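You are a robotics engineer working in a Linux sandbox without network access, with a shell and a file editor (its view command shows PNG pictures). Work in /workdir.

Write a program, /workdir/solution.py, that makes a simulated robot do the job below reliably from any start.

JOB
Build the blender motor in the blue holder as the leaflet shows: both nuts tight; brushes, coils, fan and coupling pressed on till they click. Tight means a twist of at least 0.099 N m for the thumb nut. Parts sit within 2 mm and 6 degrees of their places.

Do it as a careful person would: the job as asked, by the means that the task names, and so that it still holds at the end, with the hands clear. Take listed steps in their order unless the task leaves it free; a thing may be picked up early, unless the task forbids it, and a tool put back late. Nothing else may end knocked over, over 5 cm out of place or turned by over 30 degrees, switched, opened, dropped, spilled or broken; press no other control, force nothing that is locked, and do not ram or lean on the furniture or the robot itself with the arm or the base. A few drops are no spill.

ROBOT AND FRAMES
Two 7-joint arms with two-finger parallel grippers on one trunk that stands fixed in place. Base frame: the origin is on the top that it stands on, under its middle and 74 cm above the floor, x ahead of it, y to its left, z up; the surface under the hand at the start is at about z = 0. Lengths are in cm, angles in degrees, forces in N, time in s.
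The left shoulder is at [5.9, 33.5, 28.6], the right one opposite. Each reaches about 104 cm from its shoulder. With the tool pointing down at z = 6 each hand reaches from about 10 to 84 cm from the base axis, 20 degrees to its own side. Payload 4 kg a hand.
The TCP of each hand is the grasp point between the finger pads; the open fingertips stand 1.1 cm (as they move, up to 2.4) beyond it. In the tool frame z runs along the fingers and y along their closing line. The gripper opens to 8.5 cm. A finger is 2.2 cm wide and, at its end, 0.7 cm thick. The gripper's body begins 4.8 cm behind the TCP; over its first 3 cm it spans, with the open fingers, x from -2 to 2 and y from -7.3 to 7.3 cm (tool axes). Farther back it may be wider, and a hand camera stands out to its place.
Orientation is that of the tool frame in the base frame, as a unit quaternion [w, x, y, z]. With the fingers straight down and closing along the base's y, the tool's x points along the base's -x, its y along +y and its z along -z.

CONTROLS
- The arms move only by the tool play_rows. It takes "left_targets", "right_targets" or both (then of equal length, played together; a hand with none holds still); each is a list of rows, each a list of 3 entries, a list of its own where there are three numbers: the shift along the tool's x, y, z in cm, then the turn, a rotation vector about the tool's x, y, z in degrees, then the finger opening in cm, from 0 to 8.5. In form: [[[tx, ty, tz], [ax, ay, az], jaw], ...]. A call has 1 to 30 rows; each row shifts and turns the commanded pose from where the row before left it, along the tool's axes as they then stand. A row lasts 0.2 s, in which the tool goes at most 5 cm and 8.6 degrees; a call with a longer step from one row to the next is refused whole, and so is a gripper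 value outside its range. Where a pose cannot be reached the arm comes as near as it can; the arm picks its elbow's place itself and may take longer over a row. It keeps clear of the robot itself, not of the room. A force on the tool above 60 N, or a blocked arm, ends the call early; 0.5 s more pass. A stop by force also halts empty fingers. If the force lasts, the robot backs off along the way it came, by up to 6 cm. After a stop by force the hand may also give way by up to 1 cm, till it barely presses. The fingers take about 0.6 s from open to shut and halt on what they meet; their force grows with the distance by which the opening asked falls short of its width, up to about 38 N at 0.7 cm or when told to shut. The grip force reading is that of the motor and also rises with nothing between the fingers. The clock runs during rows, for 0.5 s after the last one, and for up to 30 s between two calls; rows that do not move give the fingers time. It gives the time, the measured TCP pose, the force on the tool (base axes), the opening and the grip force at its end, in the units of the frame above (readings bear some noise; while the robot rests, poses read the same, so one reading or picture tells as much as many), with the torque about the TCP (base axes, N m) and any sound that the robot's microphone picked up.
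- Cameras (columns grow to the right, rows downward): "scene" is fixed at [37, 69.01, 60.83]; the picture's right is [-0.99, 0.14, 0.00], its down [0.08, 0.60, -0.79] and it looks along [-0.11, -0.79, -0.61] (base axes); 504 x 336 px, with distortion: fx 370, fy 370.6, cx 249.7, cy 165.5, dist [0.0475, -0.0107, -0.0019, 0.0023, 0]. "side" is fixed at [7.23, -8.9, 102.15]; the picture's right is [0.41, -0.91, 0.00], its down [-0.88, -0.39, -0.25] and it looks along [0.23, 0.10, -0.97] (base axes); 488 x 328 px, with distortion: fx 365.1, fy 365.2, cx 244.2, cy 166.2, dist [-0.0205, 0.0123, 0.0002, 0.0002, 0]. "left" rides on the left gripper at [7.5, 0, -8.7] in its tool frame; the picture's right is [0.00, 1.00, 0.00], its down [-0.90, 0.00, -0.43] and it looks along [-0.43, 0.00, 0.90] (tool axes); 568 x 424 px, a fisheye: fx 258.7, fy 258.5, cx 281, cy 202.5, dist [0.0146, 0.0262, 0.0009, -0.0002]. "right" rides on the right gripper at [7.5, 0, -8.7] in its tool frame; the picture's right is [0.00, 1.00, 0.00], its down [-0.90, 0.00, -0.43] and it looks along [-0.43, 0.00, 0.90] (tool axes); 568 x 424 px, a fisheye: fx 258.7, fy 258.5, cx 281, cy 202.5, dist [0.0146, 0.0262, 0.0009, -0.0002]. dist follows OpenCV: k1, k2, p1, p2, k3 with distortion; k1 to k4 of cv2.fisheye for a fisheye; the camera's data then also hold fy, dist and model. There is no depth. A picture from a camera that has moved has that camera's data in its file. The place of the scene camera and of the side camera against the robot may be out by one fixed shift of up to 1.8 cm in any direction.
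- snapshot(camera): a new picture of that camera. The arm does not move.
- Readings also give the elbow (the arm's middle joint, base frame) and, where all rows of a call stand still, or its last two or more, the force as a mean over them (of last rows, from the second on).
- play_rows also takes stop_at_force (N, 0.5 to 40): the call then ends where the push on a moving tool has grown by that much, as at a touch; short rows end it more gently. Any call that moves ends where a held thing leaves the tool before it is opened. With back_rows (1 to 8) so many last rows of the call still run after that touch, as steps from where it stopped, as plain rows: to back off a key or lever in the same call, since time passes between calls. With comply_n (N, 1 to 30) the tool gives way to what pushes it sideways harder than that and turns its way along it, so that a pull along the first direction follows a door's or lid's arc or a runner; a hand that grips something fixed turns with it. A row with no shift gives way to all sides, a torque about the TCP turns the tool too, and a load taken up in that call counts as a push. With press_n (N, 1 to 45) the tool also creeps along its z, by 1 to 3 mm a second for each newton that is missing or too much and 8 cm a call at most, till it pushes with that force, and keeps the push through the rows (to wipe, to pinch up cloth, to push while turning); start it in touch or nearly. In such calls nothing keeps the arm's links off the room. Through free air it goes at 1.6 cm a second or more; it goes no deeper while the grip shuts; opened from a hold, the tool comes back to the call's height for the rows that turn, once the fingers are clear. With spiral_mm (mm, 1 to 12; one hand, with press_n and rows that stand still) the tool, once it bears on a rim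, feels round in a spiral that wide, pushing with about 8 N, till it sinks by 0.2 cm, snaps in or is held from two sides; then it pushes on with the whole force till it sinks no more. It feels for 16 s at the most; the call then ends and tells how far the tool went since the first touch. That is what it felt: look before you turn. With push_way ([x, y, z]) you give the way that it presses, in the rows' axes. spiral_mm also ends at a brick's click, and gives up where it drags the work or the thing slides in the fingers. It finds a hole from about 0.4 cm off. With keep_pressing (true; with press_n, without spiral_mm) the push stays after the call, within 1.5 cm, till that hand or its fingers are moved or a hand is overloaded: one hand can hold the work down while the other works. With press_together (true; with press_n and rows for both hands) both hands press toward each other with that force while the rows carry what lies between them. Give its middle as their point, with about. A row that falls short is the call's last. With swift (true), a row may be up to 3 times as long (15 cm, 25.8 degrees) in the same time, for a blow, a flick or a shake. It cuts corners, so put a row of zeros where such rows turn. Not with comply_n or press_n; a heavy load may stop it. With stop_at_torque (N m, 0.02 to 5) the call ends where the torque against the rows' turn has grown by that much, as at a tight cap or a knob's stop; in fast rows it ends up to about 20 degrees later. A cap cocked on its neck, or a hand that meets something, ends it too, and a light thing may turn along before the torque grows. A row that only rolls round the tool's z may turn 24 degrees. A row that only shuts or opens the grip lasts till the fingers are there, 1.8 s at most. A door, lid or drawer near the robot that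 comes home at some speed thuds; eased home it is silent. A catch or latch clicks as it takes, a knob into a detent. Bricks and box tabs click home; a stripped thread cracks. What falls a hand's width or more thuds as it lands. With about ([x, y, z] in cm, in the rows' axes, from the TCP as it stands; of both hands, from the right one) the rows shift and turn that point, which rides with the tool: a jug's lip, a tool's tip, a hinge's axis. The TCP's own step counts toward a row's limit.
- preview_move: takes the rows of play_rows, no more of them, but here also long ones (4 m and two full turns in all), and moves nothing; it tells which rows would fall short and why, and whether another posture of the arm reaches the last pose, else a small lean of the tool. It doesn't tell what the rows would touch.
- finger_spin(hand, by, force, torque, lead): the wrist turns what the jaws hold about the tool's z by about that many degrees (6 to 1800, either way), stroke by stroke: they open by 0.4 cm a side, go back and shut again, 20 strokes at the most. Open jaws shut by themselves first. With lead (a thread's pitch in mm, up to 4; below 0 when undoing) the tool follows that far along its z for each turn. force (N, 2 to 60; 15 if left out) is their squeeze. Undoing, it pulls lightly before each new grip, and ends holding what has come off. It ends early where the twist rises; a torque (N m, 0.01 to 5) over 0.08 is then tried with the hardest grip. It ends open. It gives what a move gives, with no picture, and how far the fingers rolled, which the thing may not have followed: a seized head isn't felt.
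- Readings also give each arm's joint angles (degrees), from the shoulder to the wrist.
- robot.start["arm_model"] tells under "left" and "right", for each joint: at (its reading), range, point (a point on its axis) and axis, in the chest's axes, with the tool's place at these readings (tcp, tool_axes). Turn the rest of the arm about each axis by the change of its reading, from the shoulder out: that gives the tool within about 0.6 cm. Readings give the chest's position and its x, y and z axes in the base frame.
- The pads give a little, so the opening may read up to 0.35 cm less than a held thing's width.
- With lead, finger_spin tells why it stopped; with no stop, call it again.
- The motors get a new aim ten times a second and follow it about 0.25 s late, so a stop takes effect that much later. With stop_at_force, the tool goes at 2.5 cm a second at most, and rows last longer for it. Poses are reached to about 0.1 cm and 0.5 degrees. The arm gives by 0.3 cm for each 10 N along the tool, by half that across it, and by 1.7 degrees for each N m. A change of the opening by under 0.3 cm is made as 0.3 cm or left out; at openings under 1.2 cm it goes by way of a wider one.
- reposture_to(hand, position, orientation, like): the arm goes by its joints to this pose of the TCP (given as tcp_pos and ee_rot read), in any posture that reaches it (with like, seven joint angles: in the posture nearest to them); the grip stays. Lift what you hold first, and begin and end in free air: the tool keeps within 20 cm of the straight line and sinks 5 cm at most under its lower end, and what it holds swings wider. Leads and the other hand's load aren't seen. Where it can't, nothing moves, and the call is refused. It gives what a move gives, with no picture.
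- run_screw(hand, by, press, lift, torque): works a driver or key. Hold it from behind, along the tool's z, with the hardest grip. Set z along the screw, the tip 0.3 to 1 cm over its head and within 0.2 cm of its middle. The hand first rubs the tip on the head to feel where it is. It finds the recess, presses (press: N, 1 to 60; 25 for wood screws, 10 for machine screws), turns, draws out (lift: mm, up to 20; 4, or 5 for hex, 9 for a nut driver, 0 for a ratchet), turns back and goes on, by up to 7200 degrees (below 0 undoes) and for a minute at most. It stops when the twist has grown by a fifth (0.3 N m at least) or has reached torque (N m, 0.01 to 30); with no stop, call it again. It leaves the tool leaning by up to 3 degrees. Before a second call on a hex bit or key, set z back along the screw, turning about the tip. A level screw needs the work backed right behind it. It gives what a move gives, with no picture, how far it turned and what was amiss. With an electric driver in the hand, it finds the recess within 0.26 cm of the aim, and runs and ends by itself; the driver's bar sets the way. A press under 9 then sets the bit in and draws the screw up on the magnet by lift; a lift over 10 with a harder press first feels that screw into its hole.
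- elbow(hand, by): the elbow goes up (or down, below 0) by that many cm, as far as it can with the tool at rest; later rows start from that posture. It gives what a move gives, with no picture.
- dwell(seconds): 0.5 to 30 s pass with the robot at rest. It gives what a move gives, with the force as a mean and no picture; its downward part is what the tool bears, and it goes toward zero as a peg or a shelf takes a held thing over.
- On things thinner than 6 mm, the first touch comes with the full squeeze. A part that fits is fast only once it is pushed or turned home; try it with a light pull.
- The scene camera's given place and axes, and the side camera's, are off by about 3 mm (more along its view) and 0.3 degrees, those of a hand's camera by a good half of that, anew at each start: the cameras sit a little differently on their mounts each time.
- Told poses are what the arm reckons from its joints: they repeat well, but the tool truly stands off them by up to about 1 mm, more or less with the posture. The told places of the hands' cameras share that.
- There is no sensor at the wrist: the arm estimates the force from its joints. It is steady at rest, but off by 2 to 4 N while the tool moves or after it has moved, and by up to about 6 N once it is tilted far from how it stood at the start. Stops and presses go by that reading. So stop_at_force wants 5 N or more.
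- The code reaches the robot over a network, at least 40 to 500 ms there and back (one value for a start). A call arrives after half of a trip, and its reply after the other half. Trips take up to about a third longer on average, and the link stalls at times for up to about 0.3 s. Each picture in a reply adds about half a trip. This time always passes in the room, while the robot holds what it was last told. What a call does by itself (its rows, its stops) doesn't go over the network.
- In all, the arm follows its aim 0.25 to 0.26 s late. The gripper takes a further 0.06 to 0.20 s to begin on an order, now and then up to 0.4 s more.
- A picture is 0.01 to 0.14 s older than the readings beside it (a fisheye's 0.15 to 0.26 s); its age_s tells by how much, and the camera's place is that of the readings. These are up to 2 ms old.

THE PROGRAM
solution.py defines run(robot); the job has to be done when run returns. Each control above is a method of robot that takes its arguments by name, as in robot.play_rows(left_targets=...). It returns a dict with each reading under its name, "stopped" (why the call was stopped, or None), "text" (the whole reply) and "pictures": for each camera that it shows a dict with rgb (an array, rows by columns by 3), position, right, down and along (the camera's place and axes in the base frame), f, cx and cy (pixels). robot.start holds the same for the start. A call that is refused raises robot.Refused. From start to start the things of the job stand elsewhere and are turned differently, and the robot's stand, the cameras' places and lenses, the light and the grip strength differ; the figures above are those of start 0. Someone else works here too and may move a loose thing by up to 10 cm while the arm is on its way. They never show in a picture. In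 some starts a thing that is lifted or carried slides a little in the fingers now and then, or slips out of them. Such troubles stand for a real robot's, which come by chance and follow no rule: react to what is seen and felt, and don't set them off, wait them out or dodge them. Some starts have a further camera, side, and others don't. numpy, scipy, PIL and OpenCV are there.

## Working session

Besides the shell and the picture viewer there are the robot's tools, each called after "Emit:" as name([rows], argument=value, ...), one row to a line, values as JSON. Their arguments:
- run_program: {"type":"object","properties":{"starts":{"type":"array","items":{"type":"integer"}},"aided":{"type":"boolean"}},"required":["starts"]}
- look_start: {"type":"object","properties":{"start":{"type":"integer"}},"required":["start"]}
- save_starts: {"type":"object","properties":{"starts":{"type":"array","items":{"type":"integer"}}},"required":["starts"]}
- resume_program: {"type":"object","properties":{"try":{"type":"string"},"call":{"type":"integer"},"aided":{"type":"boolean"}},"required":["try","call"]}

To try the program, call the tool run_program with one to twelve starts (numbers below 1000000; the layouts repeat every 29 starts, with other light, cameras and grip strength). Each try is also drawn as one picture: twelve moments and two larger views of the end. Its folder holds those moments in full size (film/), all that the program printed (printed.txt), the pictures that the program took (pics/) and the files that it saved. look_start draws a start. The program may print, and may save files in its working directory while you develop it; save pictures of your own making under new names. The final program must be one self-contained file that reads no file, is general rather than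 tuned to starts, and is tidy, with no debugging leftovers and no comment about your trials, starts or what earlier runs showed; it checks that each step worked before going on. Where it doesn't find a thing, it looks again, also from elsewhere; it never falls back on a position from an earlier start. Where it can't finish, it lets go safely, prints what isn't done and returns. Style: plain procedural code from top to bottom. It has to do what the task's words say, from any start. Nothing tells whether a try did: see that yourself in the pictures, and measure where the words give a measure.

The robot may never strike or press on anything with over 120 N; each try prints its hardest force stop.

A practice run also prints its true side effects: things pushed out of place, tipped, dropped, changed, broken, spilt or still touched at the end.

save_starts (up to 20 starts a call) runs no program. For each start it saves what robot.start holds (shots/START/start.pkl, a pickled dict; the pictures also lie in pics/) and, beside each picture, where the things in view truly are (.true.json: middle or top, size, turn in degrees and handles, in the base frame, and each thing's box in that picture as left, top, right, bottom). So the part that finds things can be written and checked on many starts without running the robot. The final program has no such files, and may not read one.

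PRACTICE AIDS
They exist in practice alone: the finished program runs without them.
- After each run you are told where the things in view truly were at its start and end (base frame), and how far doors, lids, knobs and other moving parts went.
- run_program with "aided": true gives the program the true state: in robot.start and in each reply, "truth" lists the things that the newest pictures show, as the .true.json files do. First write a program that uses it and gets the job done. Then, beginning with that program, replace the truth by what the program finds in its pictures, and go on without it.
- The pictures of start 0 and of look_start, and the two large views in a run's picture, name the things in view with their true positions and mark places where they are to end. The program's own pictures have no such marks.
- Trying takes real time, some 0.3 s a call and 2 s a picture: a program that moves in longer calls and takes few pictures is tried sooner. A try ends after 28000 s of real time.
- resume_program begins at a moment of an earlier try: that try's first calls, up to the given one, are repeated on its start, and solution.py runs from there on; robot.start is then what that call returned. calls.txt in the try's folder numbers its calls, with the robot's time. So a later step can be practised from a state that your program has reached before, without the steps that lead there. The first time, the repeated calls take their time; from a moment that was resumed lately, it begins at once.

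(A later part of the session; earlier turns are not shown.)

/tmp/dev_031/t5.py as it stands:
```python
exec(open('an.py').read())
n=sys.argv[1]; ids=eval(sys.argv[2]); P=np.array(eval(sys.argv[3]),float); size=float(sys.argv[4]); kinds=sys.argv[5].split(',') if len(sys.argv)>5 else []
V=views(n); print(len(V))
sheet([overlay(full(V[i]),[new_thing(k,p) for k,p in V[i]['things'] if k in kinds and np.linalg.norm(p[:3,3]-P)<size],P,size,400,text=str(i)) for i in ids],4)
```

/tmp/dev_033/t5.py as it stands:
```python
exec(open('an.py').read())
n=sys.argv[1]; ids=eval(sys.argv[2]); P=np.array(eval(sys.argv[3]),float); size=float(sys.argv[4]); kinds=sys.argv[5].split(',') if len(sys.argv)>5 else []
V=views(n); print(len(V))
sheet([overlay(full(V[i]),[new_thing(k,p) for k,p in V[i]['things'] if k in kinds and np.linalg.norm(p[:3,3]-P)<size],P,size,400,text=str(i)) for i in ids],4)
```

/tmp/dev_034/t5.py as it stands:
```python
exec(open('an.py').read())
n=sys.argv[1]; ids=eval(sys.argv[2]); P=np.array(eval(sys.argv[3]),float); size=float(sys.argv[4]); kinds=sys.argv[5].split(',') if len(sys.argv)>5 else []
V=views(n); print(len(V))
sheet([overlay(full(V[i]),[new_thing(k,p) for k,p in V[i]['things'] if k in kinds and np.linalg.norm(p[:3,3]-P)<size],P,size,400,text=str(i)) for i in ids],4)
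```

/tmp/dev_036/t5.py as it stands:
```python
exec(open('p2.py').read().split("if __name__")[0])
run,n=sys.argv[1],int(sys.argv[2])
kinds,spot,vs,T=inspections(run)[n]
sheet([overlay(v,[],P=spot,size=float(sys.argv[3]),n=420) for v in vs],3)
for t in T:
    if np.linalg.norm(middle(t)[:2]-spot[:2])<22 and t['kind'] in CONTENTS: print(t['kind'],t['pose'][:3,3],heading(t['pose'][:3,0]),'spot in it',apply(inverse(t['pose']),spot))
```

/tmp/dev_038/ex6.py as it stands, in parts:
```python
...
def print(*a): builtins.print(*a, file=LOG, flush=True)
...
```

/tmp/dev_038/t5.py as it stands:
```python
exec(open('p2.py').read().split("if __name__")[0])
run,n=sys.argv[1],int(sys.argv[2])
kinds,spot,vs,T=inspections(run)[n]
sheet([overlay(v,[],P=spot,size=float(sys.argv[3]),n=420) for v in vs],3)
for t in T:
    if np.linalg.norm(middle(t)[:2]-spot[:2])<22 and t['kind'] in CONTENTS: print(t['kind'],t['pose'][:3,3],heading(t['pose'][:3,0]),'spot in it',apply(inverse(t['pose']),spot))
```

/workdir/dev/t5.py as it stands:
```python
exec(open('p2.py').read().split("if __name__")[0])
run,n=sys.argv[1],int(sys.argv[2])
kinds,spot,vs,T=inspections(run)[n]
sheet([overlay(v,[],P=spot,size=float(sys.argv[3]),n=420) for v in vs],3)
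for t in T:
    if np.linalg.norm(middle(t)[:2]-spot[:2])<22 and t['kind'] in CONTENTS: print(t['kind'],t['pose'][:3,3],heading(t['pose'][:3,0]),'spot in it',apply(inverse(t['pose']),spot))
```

```bash
cd /workdir/dev; cat > /tmp/gs.py <<'EOF'
import re,glob,collections,numpy as np
rows=collections.defaultdict(list)
for f in sorted(glob.glob('/workdir/runs/0[3-4]*/log.txt')):
    for l in open(f):
        if l.startswith('grip ') and 'wide' in l:
            m=re.match(r'grip (\D+) (\d+) moved \[(.*?)\] q (\S+) \| wide \[(.*?)\] \[(.*?)\] q (\S+)(?: \| true \[(.*?)\] (\S+))?',l)
            if not m: continue
            k=m[1]; a=lambda s:np.array(s.split(),float)
            rows[k].append((f.split('/')[-2],int(m[2]),float(m[4]),a(m[5]),a(m[6])[1],float(m[7]),a(m[8]) if m[8] else None,float(m[9]) if m[9] else np.nan))
for k,r in rows.items():
    q=np.array([x[2] for x in r]);qw=np.array([x[5] for x in r]);t=np.array([x[4] for x in r]);tt=np.array([x[7] for x in r])
    tt=np.minimum(tt,180-tt)
    print(k,len(r),'q pct',np.percentile(q,[0,2,10,50]).round(2),'qw',np.percentile(qw,[0,2,10,50]).round(2),'|tilt| where true<=1',np.percentile(np.abs(t[tt<=1]),[50,90,98,100]).round(1),'gain',np.percentile((qw-q)[tt<=1],[50,90,98,100]).round(2))
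    if k in('stator','plate','bridge','fan','rotor'):
        for x,u in zip(r,tt):
            if (u>=3 or abs(x[4])>2.5 or x[5]<0.45) and not x[0].endswith('367'): print('    ',x[0],x[1],'q',x[2],'qw',x[5],x[3],'tilt',x[4],'true',x[6],u)
EOF
python3 /tmp/gs.py | cut -c1-170 | head -120
```

```text
bearing 179 q pct [0.36 0.43 0.55 0.65] qw [0.37 0.46 0.56 0.66] |tilt| where true<=1 [0.7 1.6 2.7 5.2] gain [0.01 0.04 0.06 0.07]
long spacer 176 q pct [0.27 0.31 0.38 0.49] qw [0.3  0.32 0.4  0.52] |tilt| where true<=1 [1.3 1.9 2.5 4.3] gain [0.02 0.06 0.09 0.18]
stator 124 q pct [0.4  0.48 0.71 0.79] qw [0.7  0.71 0.74 0.8 ] |tilt| where true<=1 [0.3 0.5 1.5 1.9] gain [0.   0.05 0.15 0.16]
     030_start2 53 q 0.872 qw 0.875 [ 0.12 -0.01  0.13] tilt -3.48 true [ 0.07 -0.07  0.11] 4.0
     037_start230 49 q 0.771 qw 0.789 [ 0.14 -0.    0.08] tilt -3.73 true [ 0.22 -0.05  0.14] 4.0
     037_start230 51 q 0.752 qw 0.781 [ 0.08 -0.   -0.07] tilt -3.28 true [ 0.16 -0.04  0.03] 4.0
     037_start230 53 q 0.794 qw 0.821 [ 0.08 -0.   -0.07] tilt -3.29 true [ 0.07 -0.   -0.  ] 4.0
     037_start230 55 q 0.775 qw 0.808 [ 0.08 -0.   -0.07] tilt -3.35 true [0.12 0.02 0.01] 4.0
     039_start323 54 q 0.784 qw 0.792 [-0.06 -0.01 -0.01] tilt 4.14 true [-0.11  0.01 -0.02] 4.0
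     039_start323 56 q 0.752 qw 0.762 [-0.06 -0.01 -0.01] tilt 4.12 true [-0.17  0.03 -0.03] 4.0
     039_start323 63 q 0.404 qw 0.756 [-0.07  0.01 -0.04] tilt 7.43 true [-0.09 -0.02 -0.04] 7.0
     039_start323 65 q 0.403 qw 0.735 [-0.07  0.01 -0.04] tilt 7.39 true [-0.07  0.02 -0.06] 7.0
     039_start323 67 q 0.4 qw 0.738 [-0.07  0.01 -0.03] tilt 7.4 true [-0.08  0.02  0.03] 7.0
     039_start323 77 q 0.783 qw 0.803 [ 0.07 -0.    0.01] tilt 2.95 true [0.1  0.04 0.04] 3.0
     039_start323 79 q 0.807 qw 0.822 [ 0.06 -0.01  0.02] tilt 2.84 true [0.09 0.03 0.09] 2.0
     040_start373 72 q 0.716 qw 0.719 [ 0.   -0.    0.14] tilt -3.15 true [ 0.02 -0.05  0.19] 3.0
     040_start373 74 q 0.726 qw 0.728 [-0.02 -0.    0.02] tilt -2.72 true [-0.05 -0.03  0.1 ] 3.0
short spacer 199 q pct [0.48 0.5  0.54 0.62] qw [0.49 0.51 0.55 0.63] |tilt| where true<=1 [0.8 1.6 2.4 3.7] gain [0.01 0.05 0.08 0.1 ]
rotor 87 q pct [0.3  0.34 0.42 0.57] qw [0.32 0.37 0.44 0.56] |tilt| where true<=1 [1.4 3.7 5.4 6. ] gain [0.   0.02 0.04 0.05]
     030_start1 88 q 0.535 qw 0.52 [0.32 0.01 0.08] tilt -5.28 true [-0.12  0.01 -0.04] 1.0
     031_start119 70 q 0.612 qw 0.631 [-0.04 -0.01  0.15] tilt 2.86 true [-0.03 -0.07 -0.01] 0.0
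     031_start127 70 q 0.523 qw 0.54 [-0.   -0.01  0.25] tilt 4.91 true [-0.04  0.09 -0.  ] 0.0
     031_start142 257 q 0.549 qw 0.566 [ 0.1   0.01 -0.13] tilt 5.46 true [-0.12  0.05  0.03] 0.0
     032_start142 70 q 0.663 qw 0.658 [-0.01 -0.    0.04] tilt 2.73 true [-0.1   0.04 -0.07] 0.0
     032_start153 70 q 0.564 qw 0.558 [ 0.04 -0.01  0.03] tilt 2.67 true [-0.02  0.    0.03] 0.0
     033_start187 70 q 0.602 qw 0.594 [0.02 0.01 0.08] tilt 2.94 true [-0.02 -0.03  0.07] 0.0
     033_start188 70 q 0.513 qw 0.523 [ 0.09  0.   -0.05] tilt 2.55 true [ 0.04 -0.04 -0.03] 0.0
     033_start190 70 q 0.516 qw 0.502 [ 0.01 -0.03  0.07] tilt 3.52 true [-0.08 -0.   -0.01] 0.0
     033_start193 70 q 0.533 qw 0.528 [ 0.03 -0.    0.04] tilt 2.62 true [-0.    0.02 -0.04] 0.0
     034_start197 123 q 0.535 qw 0.508 [-0.01  0.01  0.15] tilt 3.4 true [-0.04  0.04 -0.04] 0.0
     035_start230 72 q 0.469 qw 0.474 [0.13 0.   0.07] tilt 4.38 true [-0.02  0.    0.01] 0.0
     035_start230 74 q 0.455 qw 0.471 [ 0.11 -0.    0.11] tilt 4.66 true [-0.01 -0.07  0.04] 1.0
     035_start251 70 q 0.574 qw 0.579 [ 0.  -0.   0.1] tilt 3.75 true [-0.07 -0.01 -0.04] 0.0
     035_start257 72 q 0.461 qw 0.478 [0.02 0.01 0.07] tilt 3.24 true [ 0.02 -0.02 -0.02] 0.0
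     037_start265 70 q 0.549 qw 0.551 [ 0.02 -0.01  0.16] tilt 3.66 true [ 0.03  0.05 -0.06] 0.0
     037_start288 70 q 0.509 qw 0.513 [ 0.01 -0.02  0.01] tilt 3.41 true [-0.14 -0.04 -0.01] 0.0
     039_start319 82 q 0.533 qw 0.561 [-0.08 -0.01  0.23] tilt 4.17 true [ 0.02  0.03 -0.03] 0.0
     039_start323 109 q 0.609 qw 0.552 [-0.06 -0.01  0.18] tilt 3.62 true [-0.13 -0.02 -0.05] 0.0
     039_start332 69 q 0.586 qw 0.617 [ 0.03 -0.01  0.03] tilt 3.2 true [-0.12  0.06 -0.  ] 0.0
     039_start343 88 q 0.568 qw 0.561 [-0.01 -0.02  0.07] tilt 3.0 true [-0.04 -0.07 -0.05] 0.0
     040_start364 81 q 0.481 qw 0.446 [ 0.06  0.   -0.01] tilt 2.9 true [-0.06 -0.05  0.05] 0.0
     040_start370 81 q 0.384 qw 0.395 [-0.23 -0.01 -0.18] tilt -4.61 true [-0.44 -0.02  3.36] 6.0
     040_start370 83 q 0.4 qw 0.379 [-0.3  -0.01 -0.07] tilt -3.15 true [-0.32 -0.07  3.36] 7.0
     040_start370 85 q 0.418 qw 0.448 [-0.06 -0.03 -0.01] tilt -3.18 true [-0.37  0.01  2.91] 6.0
     040_start370 87 q 0.322 qw 0.343 [-0.28  0.    0.07] tilt -3.71 true [-0.5  -0.35  2.65] 6.0
     040_start370 89 q 0.3 qw 0.489 [-0.15 -0.01  0.05] tilt -9.95 true [-0.31 -0.12  2.53] 7.0
     040_start370 91 q 0.411 qw 0.325 [-0.    0.01 -0.17] tilt 10.54 true [-0.57  0.21  2.19] 6.0
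     040_start370 93 q 0.429 qw 0.44 [-0.39 -0.03 -0.17] tilt -5.13 true [-0.58 -0.01  2.22] 2.0
     040_start370 95 q 0.422 qw 0.451 [-0.44  0.07  0.11] tilt -3.42 true [-0.77 -0.03  2.2 ] 2.0
     040_start370 97 q 0.349 qw 0.395 [-0.47 -0.04 -0.16] tilt -6.02 true [-0.7   0.04  2.23] 0.0
     040_start370 99 q 0.449 qw 0.443 [0.05 0.02 0.05] tilt -0.83 true [-0.89  0.17  2.33] 3.0
     040_start370 101 q 0.361 qw 0.396 [-0.7  -0.02 -0.17] tilt -1.99 true [-0.92 -0.02  2.24] 2.0
     040_start370 103 q 0.397 qw 0.397 [ 0.39 -0.02 -0.01] tilt 2.54 true [-0.91  0.16  2.2 ] 3.0
plate 132 q pct [0.21 0.29 0.51 0.72] qw [0.25 0.31 0.5  0.72] |tilt| where true<=1 [0.2 0.5 0.8 1.1] gain [-0.    0.    0.01  0.03]
     032_start119 77 q 0.456 qw 0.669 [-0.04  0.   -0.64] tilt 2.64 true [ 0.12 -0.05 -0.63] 3.0
     032_start151 108 q 0.631 qw 0.659 [-0.02 -0.01 -0.13] tilt -2.96 true [ 0.06 -0.03 -0.06] 3.0
     034_start195 92 q 0.515 qw 0.415 [-0.02  0.01  0.02] tilt 1.17 true [0.03 0.05 0.01] 4.0
     034_start195 114 q 0.493 qw 0.513 [ 0.04 -0.   -0.06] tilt -3.21 true [-0.03  0.05 -0.03] 3.0
     034_start202 108 q 0.34 qw 0.489 [0.04 0.   0.02] tilt -7.54 true [-0.01  0.02  0.1 ] 8.0
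     034_start206 99 q 0.415 qw 0.574 [ 0.03 -0.01 -0.13] tilt -9.91 true [ 0.02  0.01 -0.02] 11.0
     035_start257 79 q 0.742 qw 0.755 [ 0.07  0.   -0.2 ] tilt -3.57 true [ 0.14 -0.03 -0.19] 4.0
     037_start272 77 q 0.692 qw 0.713 [-0.   -0.01 -0.12] tilt -3.88 true [-0.03 -0.01 -0.04] 4.0
     039_start327 88 q 0.694 qw 0.697 [ 0.01 -0.   -0.03] tilt -2.7 true [ 0.06  0.   -0.  ] 3.0
     039_start329 122 q 0.63 qw 0.472 [-0.05  0.01  0.08] tilt 1.51 true [0.11 0.04 0.04] 3.0
     039_start337 87 q 0.587 qw 0.609 [ 0.03  0.   -0.03] tilt -3.64 true [-0.06  0.01  0.07] 3.0
     040_start357 108 q 0.342 qw 0.341 [ 0.04 -0.01  0.16] tilt -1.56 true [-0.02 -0.01 -0.2 ] 36.0
     040_start357 110 q 0.382 qw 0.657 [-0.09 -0.   -0.36] tilt -12.79 true [-0.08  0.   -0.63] 13.0
     040_start357 112 q 0.296 qw 0.305 [-0.06  0.01 -0.22] tilt -1.18 true [-0.21 -0.05 -0.66] 33.0
     040_start362 87 q 0.21 qw 0.253 [-0.21 -0.01  0.05] tilt -4.77 true [-0.1   0.06 -0.1 ] 36.0
     040_start373 117 q 0.289 qw 0.313 [-0.12  0.02 -0.04] tilt -2.62 true [-0.01  0.06 -0.07] 37.0
     040_start373 119 q 0.273 qw 0.279 [-0.1   0.   -0.13] tilt 4.2 true [ 0.   -0.01 -0.21] 40.0
brush 409 q pct [0.29 0.38 0.49 0.65] qw [0.31 0.43 0.5  0.66] |tilt| where true<=1 [1.1 3.  5.3 8. ] gain [0.01 0.09 0.19 0.26]
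bridge 82 q pct [0.24 0.3  0.6  0.7 ] qw [0.28 0.5  0.66 0.71] |tilt| where true<=1 [0.7 1.2 1.5 1.6] gain [0.   0.02 0.03 0.05]
     034_start205 165 q 0.613 qw 0.61 [ 0.04 -0.   -0.03] tilt 0.97 true [ 0.04  0.01 -0.06] 65.0
     037_start268 123 q 0.302 qw 0.691 [-0.25  0.   -0.42] tilt 1.67 true [-0.09  0.06 -0.39] 3.0
     039_start327 155 q 0.375 qw 0.462 [-0.01 -0.01 -0.02] tilt -3.6 true [ 0.2  -0.16 -0.36] 79.0
     039_start347 170 q 0.619 qw 0.658 [-0.15 -0.01 -0.1 ] tilt 1.95 true [ 0.01 -0.08 -0.11] 3.0
     040_start351 138 q 0.245 qw 0.278 [-0.13 -0.06  0.08] tilt 1.63 true [0.08 0.04 0.04] 33.0
     040_start355 152 q 0.323 qw 0.731 [-0.26 -0.   -0.56] tilt 3.2 true [-0.23 -0.   -0.56] 3.0
     040_start355 154 q 0.333 qw 0.736 [-0.24 -0.   -0.57] tilt 3.39 true [-0.28 -0.04 -0.5 ] 3.0
     040_start355 156 q 0.306 qw 0.73 [-0.25 -0.   -0.56] tilt 3.22 true [-0.19  0.01 -0.54] 3.0
nut 174 q pct [0.28 0.45 0.51 0.57] qw [0.35 0.44 0.53 0.61] |tilt| where true<=1 [2.  2.8 3.6 4. ] gain [0.03 0.07 0.09 0.12]
coil 548 q pct [0.2  0.29 0.37 0.48] qw [0.21 0.33 0.41 0.53] |tilt| where true<=1 [ 1.3  5.6  8.5 13.8] gain [0.04 0.11 0.17 0.37]
fan 136 q pct [0.23 0.44 0.49 0.64] qw [0.48 0.49 0.53 0.65] |tilt| where true<=1 [0.6 0.8 0.8 0.8] gain [0.   0.01 0.01 0.01]
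coupling 70 q pct [0.27 0.35 0.38 0.54] qw [0.36 0.37 0.45 0.6 ] |tilt| where true<=1 [1.2 1.2 1.2 1.2] gain [0.02 0.06 0.06 0.06]
```

```bash
cd /workdir/dev; sed -n '735,776p' ../runs/040_start349/log.txt | grep -v "repo\|play" | cut -c1-170; python3 t5.py 040_start349 5 260 | tail -3
```

```text
TROUBLE the short spacer slipped out
=== step short spacer 1 call 400
vantage [47.86  4.97  6.2 ] (np.float64(18.085138006090357), 'left')
   . view 78 left
   . view 79 left
   . view 80 left
   wider holder 0.497 0.498 [-0.01 -0.    0.  ]
fit holder [78, 79, 80] [50.14  4.93  0.  ] moved [ 0.03 -0.01  0.  ] [0.   0.   1.06] q 0.497
   ? guess short spacer 0.294
   ? short spacer 0.12 [0. 0. 1.] [47.56  4.78  5.77] match -0.331 q 0.368 0.169
   ? short spacer 0.12 [-0. -0.  1.] [47.98  4.72  6.26] match -0.271 q 0.393 0.298
   ? short spacer 0.12 [-0.  0.  1.] [47.85  4.98  6.63] match -0.29 q 0.344 0.315
   ? short spacer 0.12 [-0.  0.  1.] [47.76  4.78  6.99] match -0.279 q 0.341 0.257
   ? short spacer 0 [-0. -0.  1.] [48.42  4.03  7.18] match -0.243 q 0.339 0.107
   ? short spacer -0.05 [-0.15  0.16  0.98] [48.11  4.16  6.66] match -0.153 q 0.366 0.251
   ? short spacer 0 [ 1. -0.  0.] [47.86  4.66  7.25] match -0.209 q 0.382 0.173
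   ? short spacer -0.05 [ 1. -0. -0.] [47.84  3.97  6.74] match -0.116 q 0.331 0.225
   ? short spacer 0 [ 1. -0.  0.] [47.9   4.66  7.25] match -0.158 q 0.379 0.219
   ? short spacer -0.05 [1. 0. 0.] [47.74  3.95  6.47] match -0.16 q 0.422 0.302
   ? short spacer 0 [-0.  0.  1.] [48.2   4.22  7.2 ] match -0.228 q 0.347 0.23
   ? short spacer -0.05 [ 0.38 -0.    0.92] [47.91  3.85  6.59] match -0.124 q 0.368 0.166
   ? short spacer -0.05 [-0. -0.  1.] [47.79  4.55  6.86] match -0.246 q 0.343 0.114
   ? short spacer -0.05 [-0. -0.  1.] [47.86  5.01  6.61] match -0.307 q 0.337 0.12
   ? short spacer -0.05 [-0.  0.  1.] [47.84  5.    6.63] match -0.313 q 0.349 0.128
   ? short spacer -0.05 [ 1. -0.  0.] [47.68  3.92  6.26] match -0.181 q 0.402 0.272
   ? short spacer -0.05 [ 1. -0.  0.] [47.69  3.93  6.26] match -0.184 q 0.394 0.263
   ? short spacer -0.05 [ 1. -0.  0.] [47.73  3.95  6.45] match -0.157 q 0.418 0.3
inspect [47.86  4.97  6.2 ] None
vantage [47.86  4.97  6.2 ] (np.float64(23.523382882369134), 'right')
stand [51.168 -9.462 -0.   ] -2.6558685133222903 spot in it [ 0.48  14.618  2.7  ]
holder [50.067  4.976  0.   ] 179.7288690273592 spot in it [-2.257 -0.152  2.7  ]
```

```bash
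cd /workdir/dev; cat t5.py; grep -n "^inspect" ../runs/040_start349/log.txt | head -12 | cut -c1-120; sed -n '655,735p' ../runs/040_start349/log.txt | grep -v "repo\|view\|^fit" | cut -c1-150 | tail -42
```

```text
exec(open('p2.py').read().split("if __name__")[0])
run,n=sys.argv[1],int(sys.argv[2])
kinds,spot,vs,T=inspections(run)[n]
sheet([overlay(v,[],P=spot,size=float(sys.argv[3]),n=420) for v in vs],3)
for t in T:
    if np.linalg.norm(middle(t)[:2]-spot[:2])<22 and t['kind'] in CONTENTS: print(t['kind'],t['pose'][:3,3],heading(t['pose'][:3,0]),'spot in it',apply(inverse(t['pose']),spot))
105:inspect [40.8 -3.8  0.6] ('brush', array([40.31, -4.07,  0.6 ]), array([-1.,  0.,  0.]), array([0.65, 0.75, 1.07]))
149:inspect [ 46.5 -14.9   0.6] ('brush', array([ 46.29, -15.42,   0.6 ]), array([-1.,  0.,  0.]), array([0.62, 0.56, 0.
181:inspect [60.9  1.9  0.6] ('coil', array([60.83,  1.59,  0.61]), array([1., 0., 0.]), array([0.61, 0.52, 0.84]))
211:inspect [75.  -7.7  0.6] ('coil', array([74.84, -7.94,  0.77]), array([ 1.,  0., -0.]), array([0.63, 0.6 , 0.84]))
394:inspect [50.22  5.12  1.88] ('bearing', array([50.21,  5.04,  1.48]), array([-0., -0.,  1.]), array([0.36, 0.69, 0.9
536:inspect [52.33  5.12  2.7 ] ('long spacer', array([52.3 ,  4.98,  2.2 ]), array([ 0., -0.,  1.]), array([0.23, 0.59,
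603:inspect [62.03  5.25  1.  ] None
643:inspect [61.2 14.8  1.9] ('stator', array([61.05, 14.51,  2.1 ]), array([-0., -0.,  1.]), array([0.41, 0.5 , 0.75]))
775:inspect [47.86  4.97  6.2 ] None
829:inspect [55.5  8.2  0.6] ('short spacer', array([55.61,  7.7 ,  1.16]), array([1., 0., 0.]), array([0.25, 0.46, 0.6 
958:inspect [55.86  8.24  1.16] ('short spacer', array([55.71,  8.23,  1.16]), array([1., 0., 0.]), array([9.  , 0.43, 0
1032:inspect [55.89  8.2   1.16] ('short spacer', array([55.76,  8.23,  1.16]), array([1., 0., 0.]), array([9.  , 0.41, 
   wider stator 0.435 0.434 [-0.  0.  0.]
   colours stator 0.435 0.421
   . 356 t606 play l 2  [61.1  14.35  3.2 ] F [-2. -2. -0.] w 4.8 39.5   
   . 357 t607 play l 3  [61.08 14.43  4.66] F [-1. -1. -3.] w 4.8 39.6   
   . 358 t608 play l 3  [61.14 14.38  9.01] F [-1. -1. -2.] w 4.8 39.2   
   . 362 t617 play l 3  [49.85  5.   13.36] F [-1. -2. -2.] w 4.8 39.7   
   . 363 t619 play l 3  [49.89  8.96 13.38] F [-1. -1. -2.] w 4.8 39.2   
   . 365 t620 play l 3  [49.85  4.97 13.34] F [-0. -1. -3.] w 4.8 39.4   
slid? [-0.07 -0.03  0.11] [-0.39  0.42] 0.717
grip stator 72 moved [0. 0. 0.] q 0.717 | wide [ 0.1  -0.01 -0.15] [ 0.15  0.32 -0.02] q 0.737 | true [ 0.17  0.03 -0.06] 180
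   wider holder 0.441 0.444 [-0.01 -0.   -0.  ]
   . 367 t622 play l 2 {'stop_at_force': 6} [49.88  4.92 12.46] F [-1. -2. -3.] w 4.8 40.0   
   . 368 t625 play l 16 {'stop_at_force': 5} [49.89  4.95  5.48] F [-1. -0. -1.] w 4.8 39.3   
truth wound stator off [-0.21  0.05  0.02] tilt 180 yaw 179.0 z [2.3, 6.5] | host [0. 0. 0.] tilt 180 [2.3, 6.5]
left [ 0.    0.01 -0.02] mouth 7.0 0 0
truth wound stator off [-0.21  0.05  0.02] tilt 180 yaw 179.0 z [2.3, 6.5] | host [0. 0. 0.] tilt 180 [2.3, 6.5]
   . 369 t627 play l 2  [49.89  4.95  5.47] F [-1. -1.  0.] w 5.52 0.1   
   . 370 t628 play l 4  [49.91  4.96  9.46] F [-0. -2.  0.] w 5.52 0.0   
   . 371 t630 play l 3  [49.94  8.93  9.45] F [-2. -2.  0.] w 5.52 0.2   
   . 373 t631 play l 3  [49.92  4.97  9.46] F [-1. -1. -0.] w 5.52 0.1   
   wider coil 0.51 0.561 [ 0.03  0.01 -0.  ]
   colours coil 0.51 0.391
truth wound stator off [-0.12  0.06 -0.1 ] tilt 180 yaw 179.0 z [2.3, 6.5] | host [0. 0. 0.] tilt 180 [2.3, 6.5]
=== step stator 2 call 374
=== step short spacer 0 call 374
plan short spacer ('right', array([2.58, 1.12, 0.74, 0.9 ]), 'to', array([48.,  5.,  6.]), array([-0.,  0.,  1.]))
   . 375 t642 play r 2  [ 17.84 -77.24  49.56] F [-1.  1.  0.] w 2.0 0.0   
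   . 376 t644 play l 3  [49.88  4.88 13.98] F [-1. -2. -0.] w 5.52 0.1   
   . 386 t669 play r 2  [16.21  2.95  7.41] F [-1.  2. -1.] w 2.0 0.2   
   . 387 t670 play r 3  [19.87  4.56  7.48] F [-2.  0.  0.] w 2.0 0.1   
   . 389 t672 play r 3  [16.2   3.    7.45] F [-0.  1. -1.] w 2.0 0.1   
   . 391 t673 play r 2  [16.15  2.92  5.92] F [-1.  2. -1.] w 2.0 0.0   
   . 392 t675 play r 3 {'stop_at_force': 7} [16.13  2.87  2.92] F [-2.  0.  1.] w 2.0 0.3   
   . 394 t676 play r 2  [16.13  2.88  2.94] F [-1.  1.  1.] w 1.12 40.2   
   . 395 t678 play r 3  [16.2   2.94  4.45] F [-1.  1. -1.] w 1.12 39.8   
   . 396 t679 play r 3  [16.19  2.88  9.02] F [0. 1. 1.] w 1.12 39.9   
   . 398 t683 play r 3  [47.85  4.93 13.7 ] F [-2.  2.  0.] w 1.12 39.8   
DROP short spacer [47.84  4.93 11.66]
   . 399 t686 play r 9  [47.85  4.94 13.7 ] F [-2.  2.  0.] w 0.0 30.5   
forget short spacer [47.84  4.94 11.66]
   . 400 t687 play r 2  [47.85  4.94 13.7 ] F [-1.  2.  0.] w 2.0 0.0   
TROUBLE the short spacer slipped out
```

```bash
cd /workdir/dev; python3 t5.py 040_start349 8 2.5 | tail -3
```

```text
stand [51.168 -9.462 -0.   ] -2.6558685133222903 spot in it [-3.97  14.267  6.2  ]
holder [50.139  4.935  0.   ] -179.72210478830914 spot in it [ 2.275 -0.05   6.2  ]
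```

View /tmp/v.png

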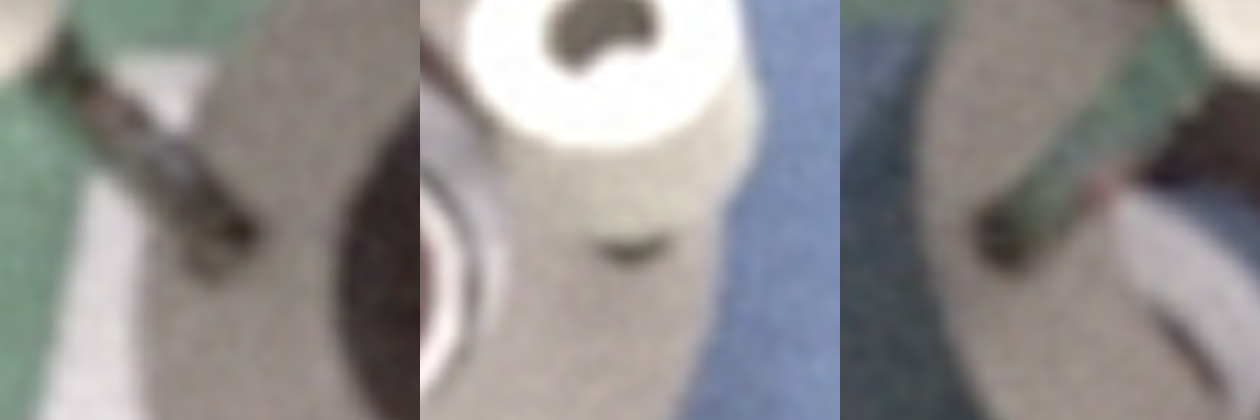

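```bash
cd /workdir/dev; for r in 040_start362 040_start373; do echo == $r; grep -v "\. view" ../runs/$r/log.txt | sed -n '/DROP plate/,$p' | grep -v "^   ?\|^vantage\|^outline\|wider\|^slid\|repo" | sed 's/stopped in row.*/TOUCH/; s/array(//g; s/  */ /g' | cut -c1-150 | sed -n '1,4p;9,36p'; done; ls ../runs/040_start362 | head -50 | tr '\n' ' '
```

```text
== 040_start362
DROP plate [50.08 5.03 14.26]
 . 399 t658 play l 9 [50.09 5.06 15.58] F [-2. 1. 1.] w 0.0 28.7 
forget plate [50.05 5.05 14.18]
 . 400 t659 play l 2 [50.09 5.06 15.57] F [-2. 1. 1.] w 6.52 0.0 
 . 406 t672 play l 3 [57.73 6.68 13.12] F [-0. 2. -1.] w 8.52 0.2 
 . 408 t673 play l 2 [57.73 6.67 13.16] F [-0. 2. -1.] w 8.52 0.0 
 . 411 t676 play l 2 [50.2 14.93 14.61] F [-2. 2. 1.] w 8.52 0.0 
 . 412 t678 play l 3 [50.19 14.97 20.03] F [-0. 1. 1.] w 8.52 0.1 
 . 414 t680 play l 3 [42.7 6.76 13.13] F [-1. 4. 1.] w 8.52 0.0 
fit holder [80, 81, 82] [50.11 4.96 0. ] moved [ 0.07 -0.11 0. ] [ 0. -0. -0.09] q 0.53
alike plate 0.412 0.649
inspect [50.04 5.07 6.9 ] ('plate', [50.11, 5.2 , 9.5 ]), [0.18, 0.12, 0.97]), [0.85, 0.51, 0.7 ]))
plan plate ('right', [1.37, 5.63, 1. , 0.9 ]), 'to', [50., 5., 7.]), [ 0., -0., 1.]))
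 . 416 t692 play r 2 [ 17.85 -77.24 49.49] F [-0. -1. -0.] w 6.56 0.1 
 . 417 t694 play l 3 [42.71 6.69 20.01] F [-0. 2. 0.] w 8.52 0.1 
 . 425 t712 play r 2 [51.3 5.74 15.29] F [ 1. -0. 1.] w 6.56 0.0 
 . 426 t714 play r 3 [51.53 1.86 15.61] F [-0. -1. -0.] w 6.56 0.0 
 . 428 t715 play r 3 [51.26 5.84 15.18] F [2. 0. 1.] w 6.56 0.0 
fit plate [83, 84] [50.1 5.29 9.35] moved [0.03 0.11 0.04] [ 0.3 0.77 -0.17] q 0.776
alike plate 0.741 0.524
fit coil [83, 84] [46.58 12.29 0.61] moved [0.01 0.01 0. ] [ 0.12 -0. 0. ] q 0.684
fit coil [83, 84] [60.02 9.53 1.01] moved [0.05 0.11 0. ] [ 0.28 -0. 0. ] q 0.794
 . 430 t717 play r 2 [50.97 5.78 13.82] F [0. 0. 0.] w 6.56 0.2 
 . 431 t719 play r 3 {'stop_at_force': 7} [50.42 5.51 10.83] F [2. 1. 0.] w 6.56 0.0 
fit plate [83, 84, 85] [50.09 5.29 9.31] moved [-0.02 -0. -0.03] [-0.04 -0.01 0.03] q 0.769
 . 433 t721 play r 2 [50.41 5.48 10.85] F [2. 1. 0.] w 5.6 35.1 
 . 434 t723 play r 5 [50.42 5.46 15.35] F [-1. 1. -6.] w 5.6 35.4 
 . 435 t724 play r 3 [50.47 5.47 19.93] F [ 0. 1. -5.] w 5.6 35.5 
 . 437 t727 play r 3 [50.19 4.97 15.56] F [0. 0. 0.] w 5.6 35.3 
 . 438 t729 play r 3 [50.19 5.01 12.59] F [-0. -0. -1.] w 5.6 35.9 
 . 439 t730 play r 3 [50.12 4.95 15.56] F [ 1. 0. -2.] w 5.6 35.8 
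 . 440 t731 play r 3 [50.81 1.05 15.59] F [ 1. 2. -0.] w 5.6 35.5 
== 040_start373
DROP plate [49.87 5.09 18.18]
 . 574 t994 play l 9 [49.92 5.09 20.05] F [ 0. 2. -2.] w 0.0 30.3 
forget plate [49.89 5.09 18.19]
 . 575 t996 play l 2 [49.92 5.09 20.04] F [ 0. 2. -2.] w 6.52 0.1 
 . 582 t1008 play l 2 [57.4 6.5 13.51] F [ 0. 2. -2.] w 8.51 0.0 
 . 583 t1009 play l 3 [57.45 6.51 20.04] F [ 2. 2. -2.] w 8.51 0.1 
 . 585 t1012 play l 3 [49.86 14.72 14.96] F [ 1. 1. -2.] w 8.51 0.0 
 . 587 t1013 play l 2 [49.86 14.72 14.99] F [ 2. 1. -2.] w 8.51 0.1 
 . 588 t1014 play l 3 [49.9 14.75 20. ] F [ 1. 1. -4.] w 8.51 0.0 
 . 590 t1017 play l 3 [42.33 6.49 13.42] F [ 2. 2. -1.] w 8.51 0.0 
fit holder [110, 111, 112] [49.95 5.08 0. ] moved [ 0.02 -0.01 0. ] [-0. 0. 0.05] q 0.552
alike plate 0.487 0.655
inspect [49.93 5.09 6.9 ] ('plate', [49.99, 5.23, 9.47]), [-0.21, -0.06, 0.97]), [0.89, 0.58, 0.78]))
plan plate ('right', [1.29, 5.63, 1. , 0.9 ]), 'to', [50., 5., 7.]), [ 0., -0., 1.]))
 . 592 t1028 play r 2 [ 17.86 -77.25 49.43] F [-2. -0. -0.] w 6.55 0.1 
 . 593 t1029 play l 3 [42.4 6.53 19.99] F [ 1. 2. -2.] w 8.51 0.0 
 . 601 t1047 play r 2 [51.22 5.48 15.22] F [-0. 3. 2.] w 6.55 0.0 
 . 602 t1049 play r 3 [51.61 1.51 15.39] F [-1. 4. 2.] w 6.55 0.1 
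 . 604 t1050 play r 3 [51.23 5.54 15.25] F [-1. 3. 1.] w 6.55 0.2 
fit plate [113, 114] [49.92 5.18 9.34] moved [-0.03 -0.04 0.07] [-1.64 2.39 -0.14] q 0.59
alike plate 0.539 0.428
 . 606 t1052 play r 2 [51.1 5.47 13.82] F [-1. 3. -0.] w 6.55 0.0 
 . 607 t1054 play r 3 {'stop_at_force': 7} [50.27 5.31 10.9 ] F [-1. 2. 1.] w 6.55 0.1 
fit plate [113, 114, 115] [49.99 5.16 9.35] moved [ 0.07 -0.02 0.01] [ 0.23 -2.66 -0.4 ] q 0.633
 . 609 t1056 play r 2 [50.28 5.3 10.94] F [-2. 2. 1.] w 5.6 37.3 
 . 610 t1058 play r 5 [50.28 5.27 15.38] F [-3. 2. -5.] w 5.6 37.3 
 . 611 t1059 play r 3 [50.28 5.27 19.97] F [-3. 2. -4.] w 5.6 37.5 
 . 613 t1062 play r 3 [49.85 5. 15.65] F [-2. -1. 0.] w 5.6 37.3 
 . 614 t1064 play r 3 [49.81 5.05 12.62] F [-2. 1. 0.] w 5.6 37.7 
 . 615 t1065 play r 3 [49.89 5.07 15.68] F [-3. 2. 1.] w 5.6 37.2 
 . 616 t1066 play r 3 [50.46 1.09 15.64] F [-3. 1. 2.] w 5.6 37.6 
 . 618 t1067 play r 3 [49.88 5.06 15.64] F [-2. 2. 0.] w 5.6 38.3 
calls.txt film film.png inspect.pkl log.txt pics printed.txt solution.py views.pkl world124.pkl world150.pkl world171.pkl world207.pkl world238.pkl world273.pkl world310.pkl world342.pkl world375.pkl world400.pkl world454.pkl world87.pkl 
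```

```bash
cd /workdir/dev; ls -t r?.py; cat r4.py; echo ----; cat r3.py; cat sub.py; sed -n 395,403p ../runs/040_start362/calls.txt | cut -c1-150; grep -n "def shows" -A12 m6_find.py
```

```text
r4.py
r3.py
r2.py
r1.py
import re,glob,sys,numpy as np
from collections import defaultdict
np.set_printoptions(precision=3,suppress=True)
D=defaultdict(list); D2=defaultdict(list)
for d in sorted(sum((glob.glob('/workdir/runs/%s*'%a) for a in sys.argv[1:]),[])):
    n=0
    for l in open(d+'/log.txt'):
        if re.match(r'fit (.*?) \[\d+, \d+, \d+\] ',l): n=0
        m=re.match(r'grip (.*?) \d+ moved \[(.*?)\] q (\S+) .*true \[(.*?)\] (\d+)',l)
        if m:
            n+=1; mv=np.array(m[2].split(),float); t=np.array(m[4].split(),float)
            if abs(t).max()<0.2 and float(m[3])>0.38 and n<3: (D if n==1 else D2)[m[1]+(' up' if int(m[5])<10 else ' lying')].append(np.r_[mv[0],t])
for name,DD in (('first',D),('second',D2)):
  print(name)
  for k,v in sorted(DD.items()):
    v=np.array(v); print('  %-18s n=%2d moved x %+.3f±%.3f  true'%(k,len(v),v[:,0].mean(),v[:,0].std()),v[:,1:].mean(0),'±',v[:,1:].std(0),'corr %.2f'%np.corrcoef(v[:,0],v[:,1])[0,1])
  v=np.concatenate(list(DD.values())); print('  all',v.mean(0),v.std(0),np.corrcoef(v[:,0],v[:,1])[0,1])
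----
import re,glob,sys,numpy as np
np.set_printoptions(precision=2,suppress=True)
for d in sorted(glob.glob('/workdir/runs/%s*'%sys.argv[1])):
    last=None
    for l in open(d+'/log.txt'):
        if l.startswith('plan'): last=None
        m=re.match(r'grip (.*?) (\d+) moved \[(.*?)\].*true \[(.*?)\] (\d+)',l)
        if m:
            e=np.array(m[4].split(),float); mv=np.array(m[3].split(),float)
            if last is not None and np.linalg.norm(e-last)>0.16: print(d.split('/')[-1],m[1],m[2],'change',e-last,'tilt',m[5],l[l.find('q'):l.find('| true')])
            last=e-mv
def sub(fn, a, b):
    s=open(fn).read(); assert s.count(a)==1, (fn, s.count(a), a); open(fn,'w').write(s.replace(a,b,1))
def subdef(fn, name, new):
    import re
    s=open(fn).read(); m=re.search(r'^def %s\(.*?(?=^\n\n|\Z)'%name, s, re.S|re.M); assert m,(fn,name)
    open(fn,'w').write(s[:m.start()]+new.strip('\n')+'\n'+s[m.end():])
395 650.8 s reposture_to
396 652.0 s play_rows
397 653.2 s play_rows
398 654.4 s play_rows
399 657.6 s play_rows
400 659.2 s play_rows
401 661.3 s play_rows
402 662.7 s play_rows
403 665.3 s reposture_to
182:def shows(thing, pose, quality, views):
183-    """Whether a thing is at a pose where its edges match this well. If that is only fair, a part's colours have a say."""
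184-    if thing['kind'] not in GRIPS or not SEEN < quality < SURE:
185-        return quality > SEEN
186-    things = standing(thing)
187-    match = colour_match(thing['kind'], pose[None], views, [evidence(view, things) for view in views], things)[0]  #dbg
188-    log('   colours', thing['kind'], quality, match)  #dbg
189-    return colour_match(thing['kind'], pose[None], views, [evidence(view, things) for view in views], things)[0] > -0.45
190-
191-
192-def floor_height(spot, things):
193-    """The height of what a part at this spot would rest on."""
194-    column = spot * [1, 1, 0] + np.arange(0.01, spot[2] + 0.5, 0.02)[:, None] * Z
```

```bash
cd /workdir/dev; grep -l restore *.py; cat x1.py | head -30; cat x_drag.py | head -30; cat lint.py | head -30
```

```text
d_log.py
e3.py
x1.py
def run(robot):
    restore(robot, '/workdir/runs/025_start11/world615.pkl')
    nut = max(loose(), key=lambda p: p['pose'][2, 3] * (p['kind'] == 'nut'))
    height = max((world['holder']['pose'] - nut['pose'])[2, 3] + 9.9, 0.4)
    hand = reach_over(nut, height, 2.1, (0, 180), STROKE / 2)
    def state(r):
        t = true_of(nut, r.get('truth', []))
        return '%5.2f %s' % (r[hand + '_ft_torque'][2], t and (t['yaw'], t['foot_top_z'][0]))
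    play(hand, [((0, 0, 0), (0, 0, STROKE / 4))] * 2)
    for k in range(42):
        a = play(hand, [((0, 0, 0), (0, 0, -STROKE / 4))] * 4 + still(1))
        set_jaw(hand, 0); b = world['reading']
        c = play(hand, [((0, 0, 0), (0, 0, STROKE / 4))] * 4)
        d = act('dwell', seconds=1)
        set_jaw(hand, 1.9); e = world['reading']
        if k % 4 == 0 or k > 24: look(hand)
        f = act('dwell', seconds=0.5)
        log('stroke', k, *[state(r) for r in (a, b, c, d, e, f)])
    for k in range(6):
        play(hand, [((0, 0, 0), (0, 0, -STROKE / 4))] * 4 + still(1))
        before = tool(hand)
        r = act('finger_spin', hand=hand, by=70, force=38, torque=0.13, lead=0.8)
        log('spin', state(r), rotation_between(before, tool(hand)), r['text'][:600].replace('\n', ' | '))
        world['jaw'][hand] = 1.9
        left = 80 - rotation_between(before, tool(hand))[2]
        play(hand, [((0, 0, 0), (0, 0, left / 4))] * 4)

def run(robot):
    begin(robot)
    far = shift(z=100)
    for kind in ('coil', 'brush', 'bridge', 'bearing', 'plate'):
        for part in [p for p in loose() if p['kind'] == kind][:1 if kind == 'bearing' else 2]:
            log('=== drag', kind, middle(part), part['pose'][:3, 2])
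            try:
                drag(part, far)
            except Trouble as t: log('TROUBLE', t)
            log_truth(part)
    import resource; log('rss', resource.getrusage(resource.RUSAGE_SELF).ru_maxrss / 1000)
import ast,builtins,collections
src=open('/tmp/final.py').read(); tree=ast.parse(src)
loads=collections.Counter(n.id for n in ast.walk(tree) if isinstance(n,ast.Name) and isinstance(n.ctx,ast.Load))
top=set()
for n in tree.body:
    if isinstance(n,(ast.FunctionDef,ast.ClassDef)): top.add(n.name)
    elif isinstance(n,(ast.Import,ast.ImportFrom)): top|={(a.asname or a.name) for a in n.names}
    elif isinstance(n,ast.Assign): top|={m.id for t in n.targets for m in ast.walk(t) if isinstance(m,ast.Name) and isinstance(m.ctx,ast.Store)}
print('unused top',[t for t in top if not loads[t]])
for f in tree.body:
    if isinstance(f,ast.FunctionDef):
        st={n.id for n in ast.walk(f) if isinstance(n,ast.Name) and isinstance(n.ctx,ast.Store)}|{a.arg for n in ast.walk(f) if isinstance(n,ast.arguments) for a in n.args+[x for x in (n.vararg,n.kwarg) if x]}|{n.name for n in ast.walk(f) if isinstance(n,(ast.FunctionDef,ast.ExceptHandler)) and n is not f and n.name}
        ld={n.id for n in ast.walk(f) if isinstance(n,ast.Name) and isinstance(n.ctx,ast.Load)}
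        if st-ld-{'_'}: print(f.name,'unused',st-ld-{'_'})
        und=ld-st-top-set(dir(builtins))
        if und: print(f.name,'UNDEFINED',und)
        if st&top: print(f.name,'shadows',st&top)
```

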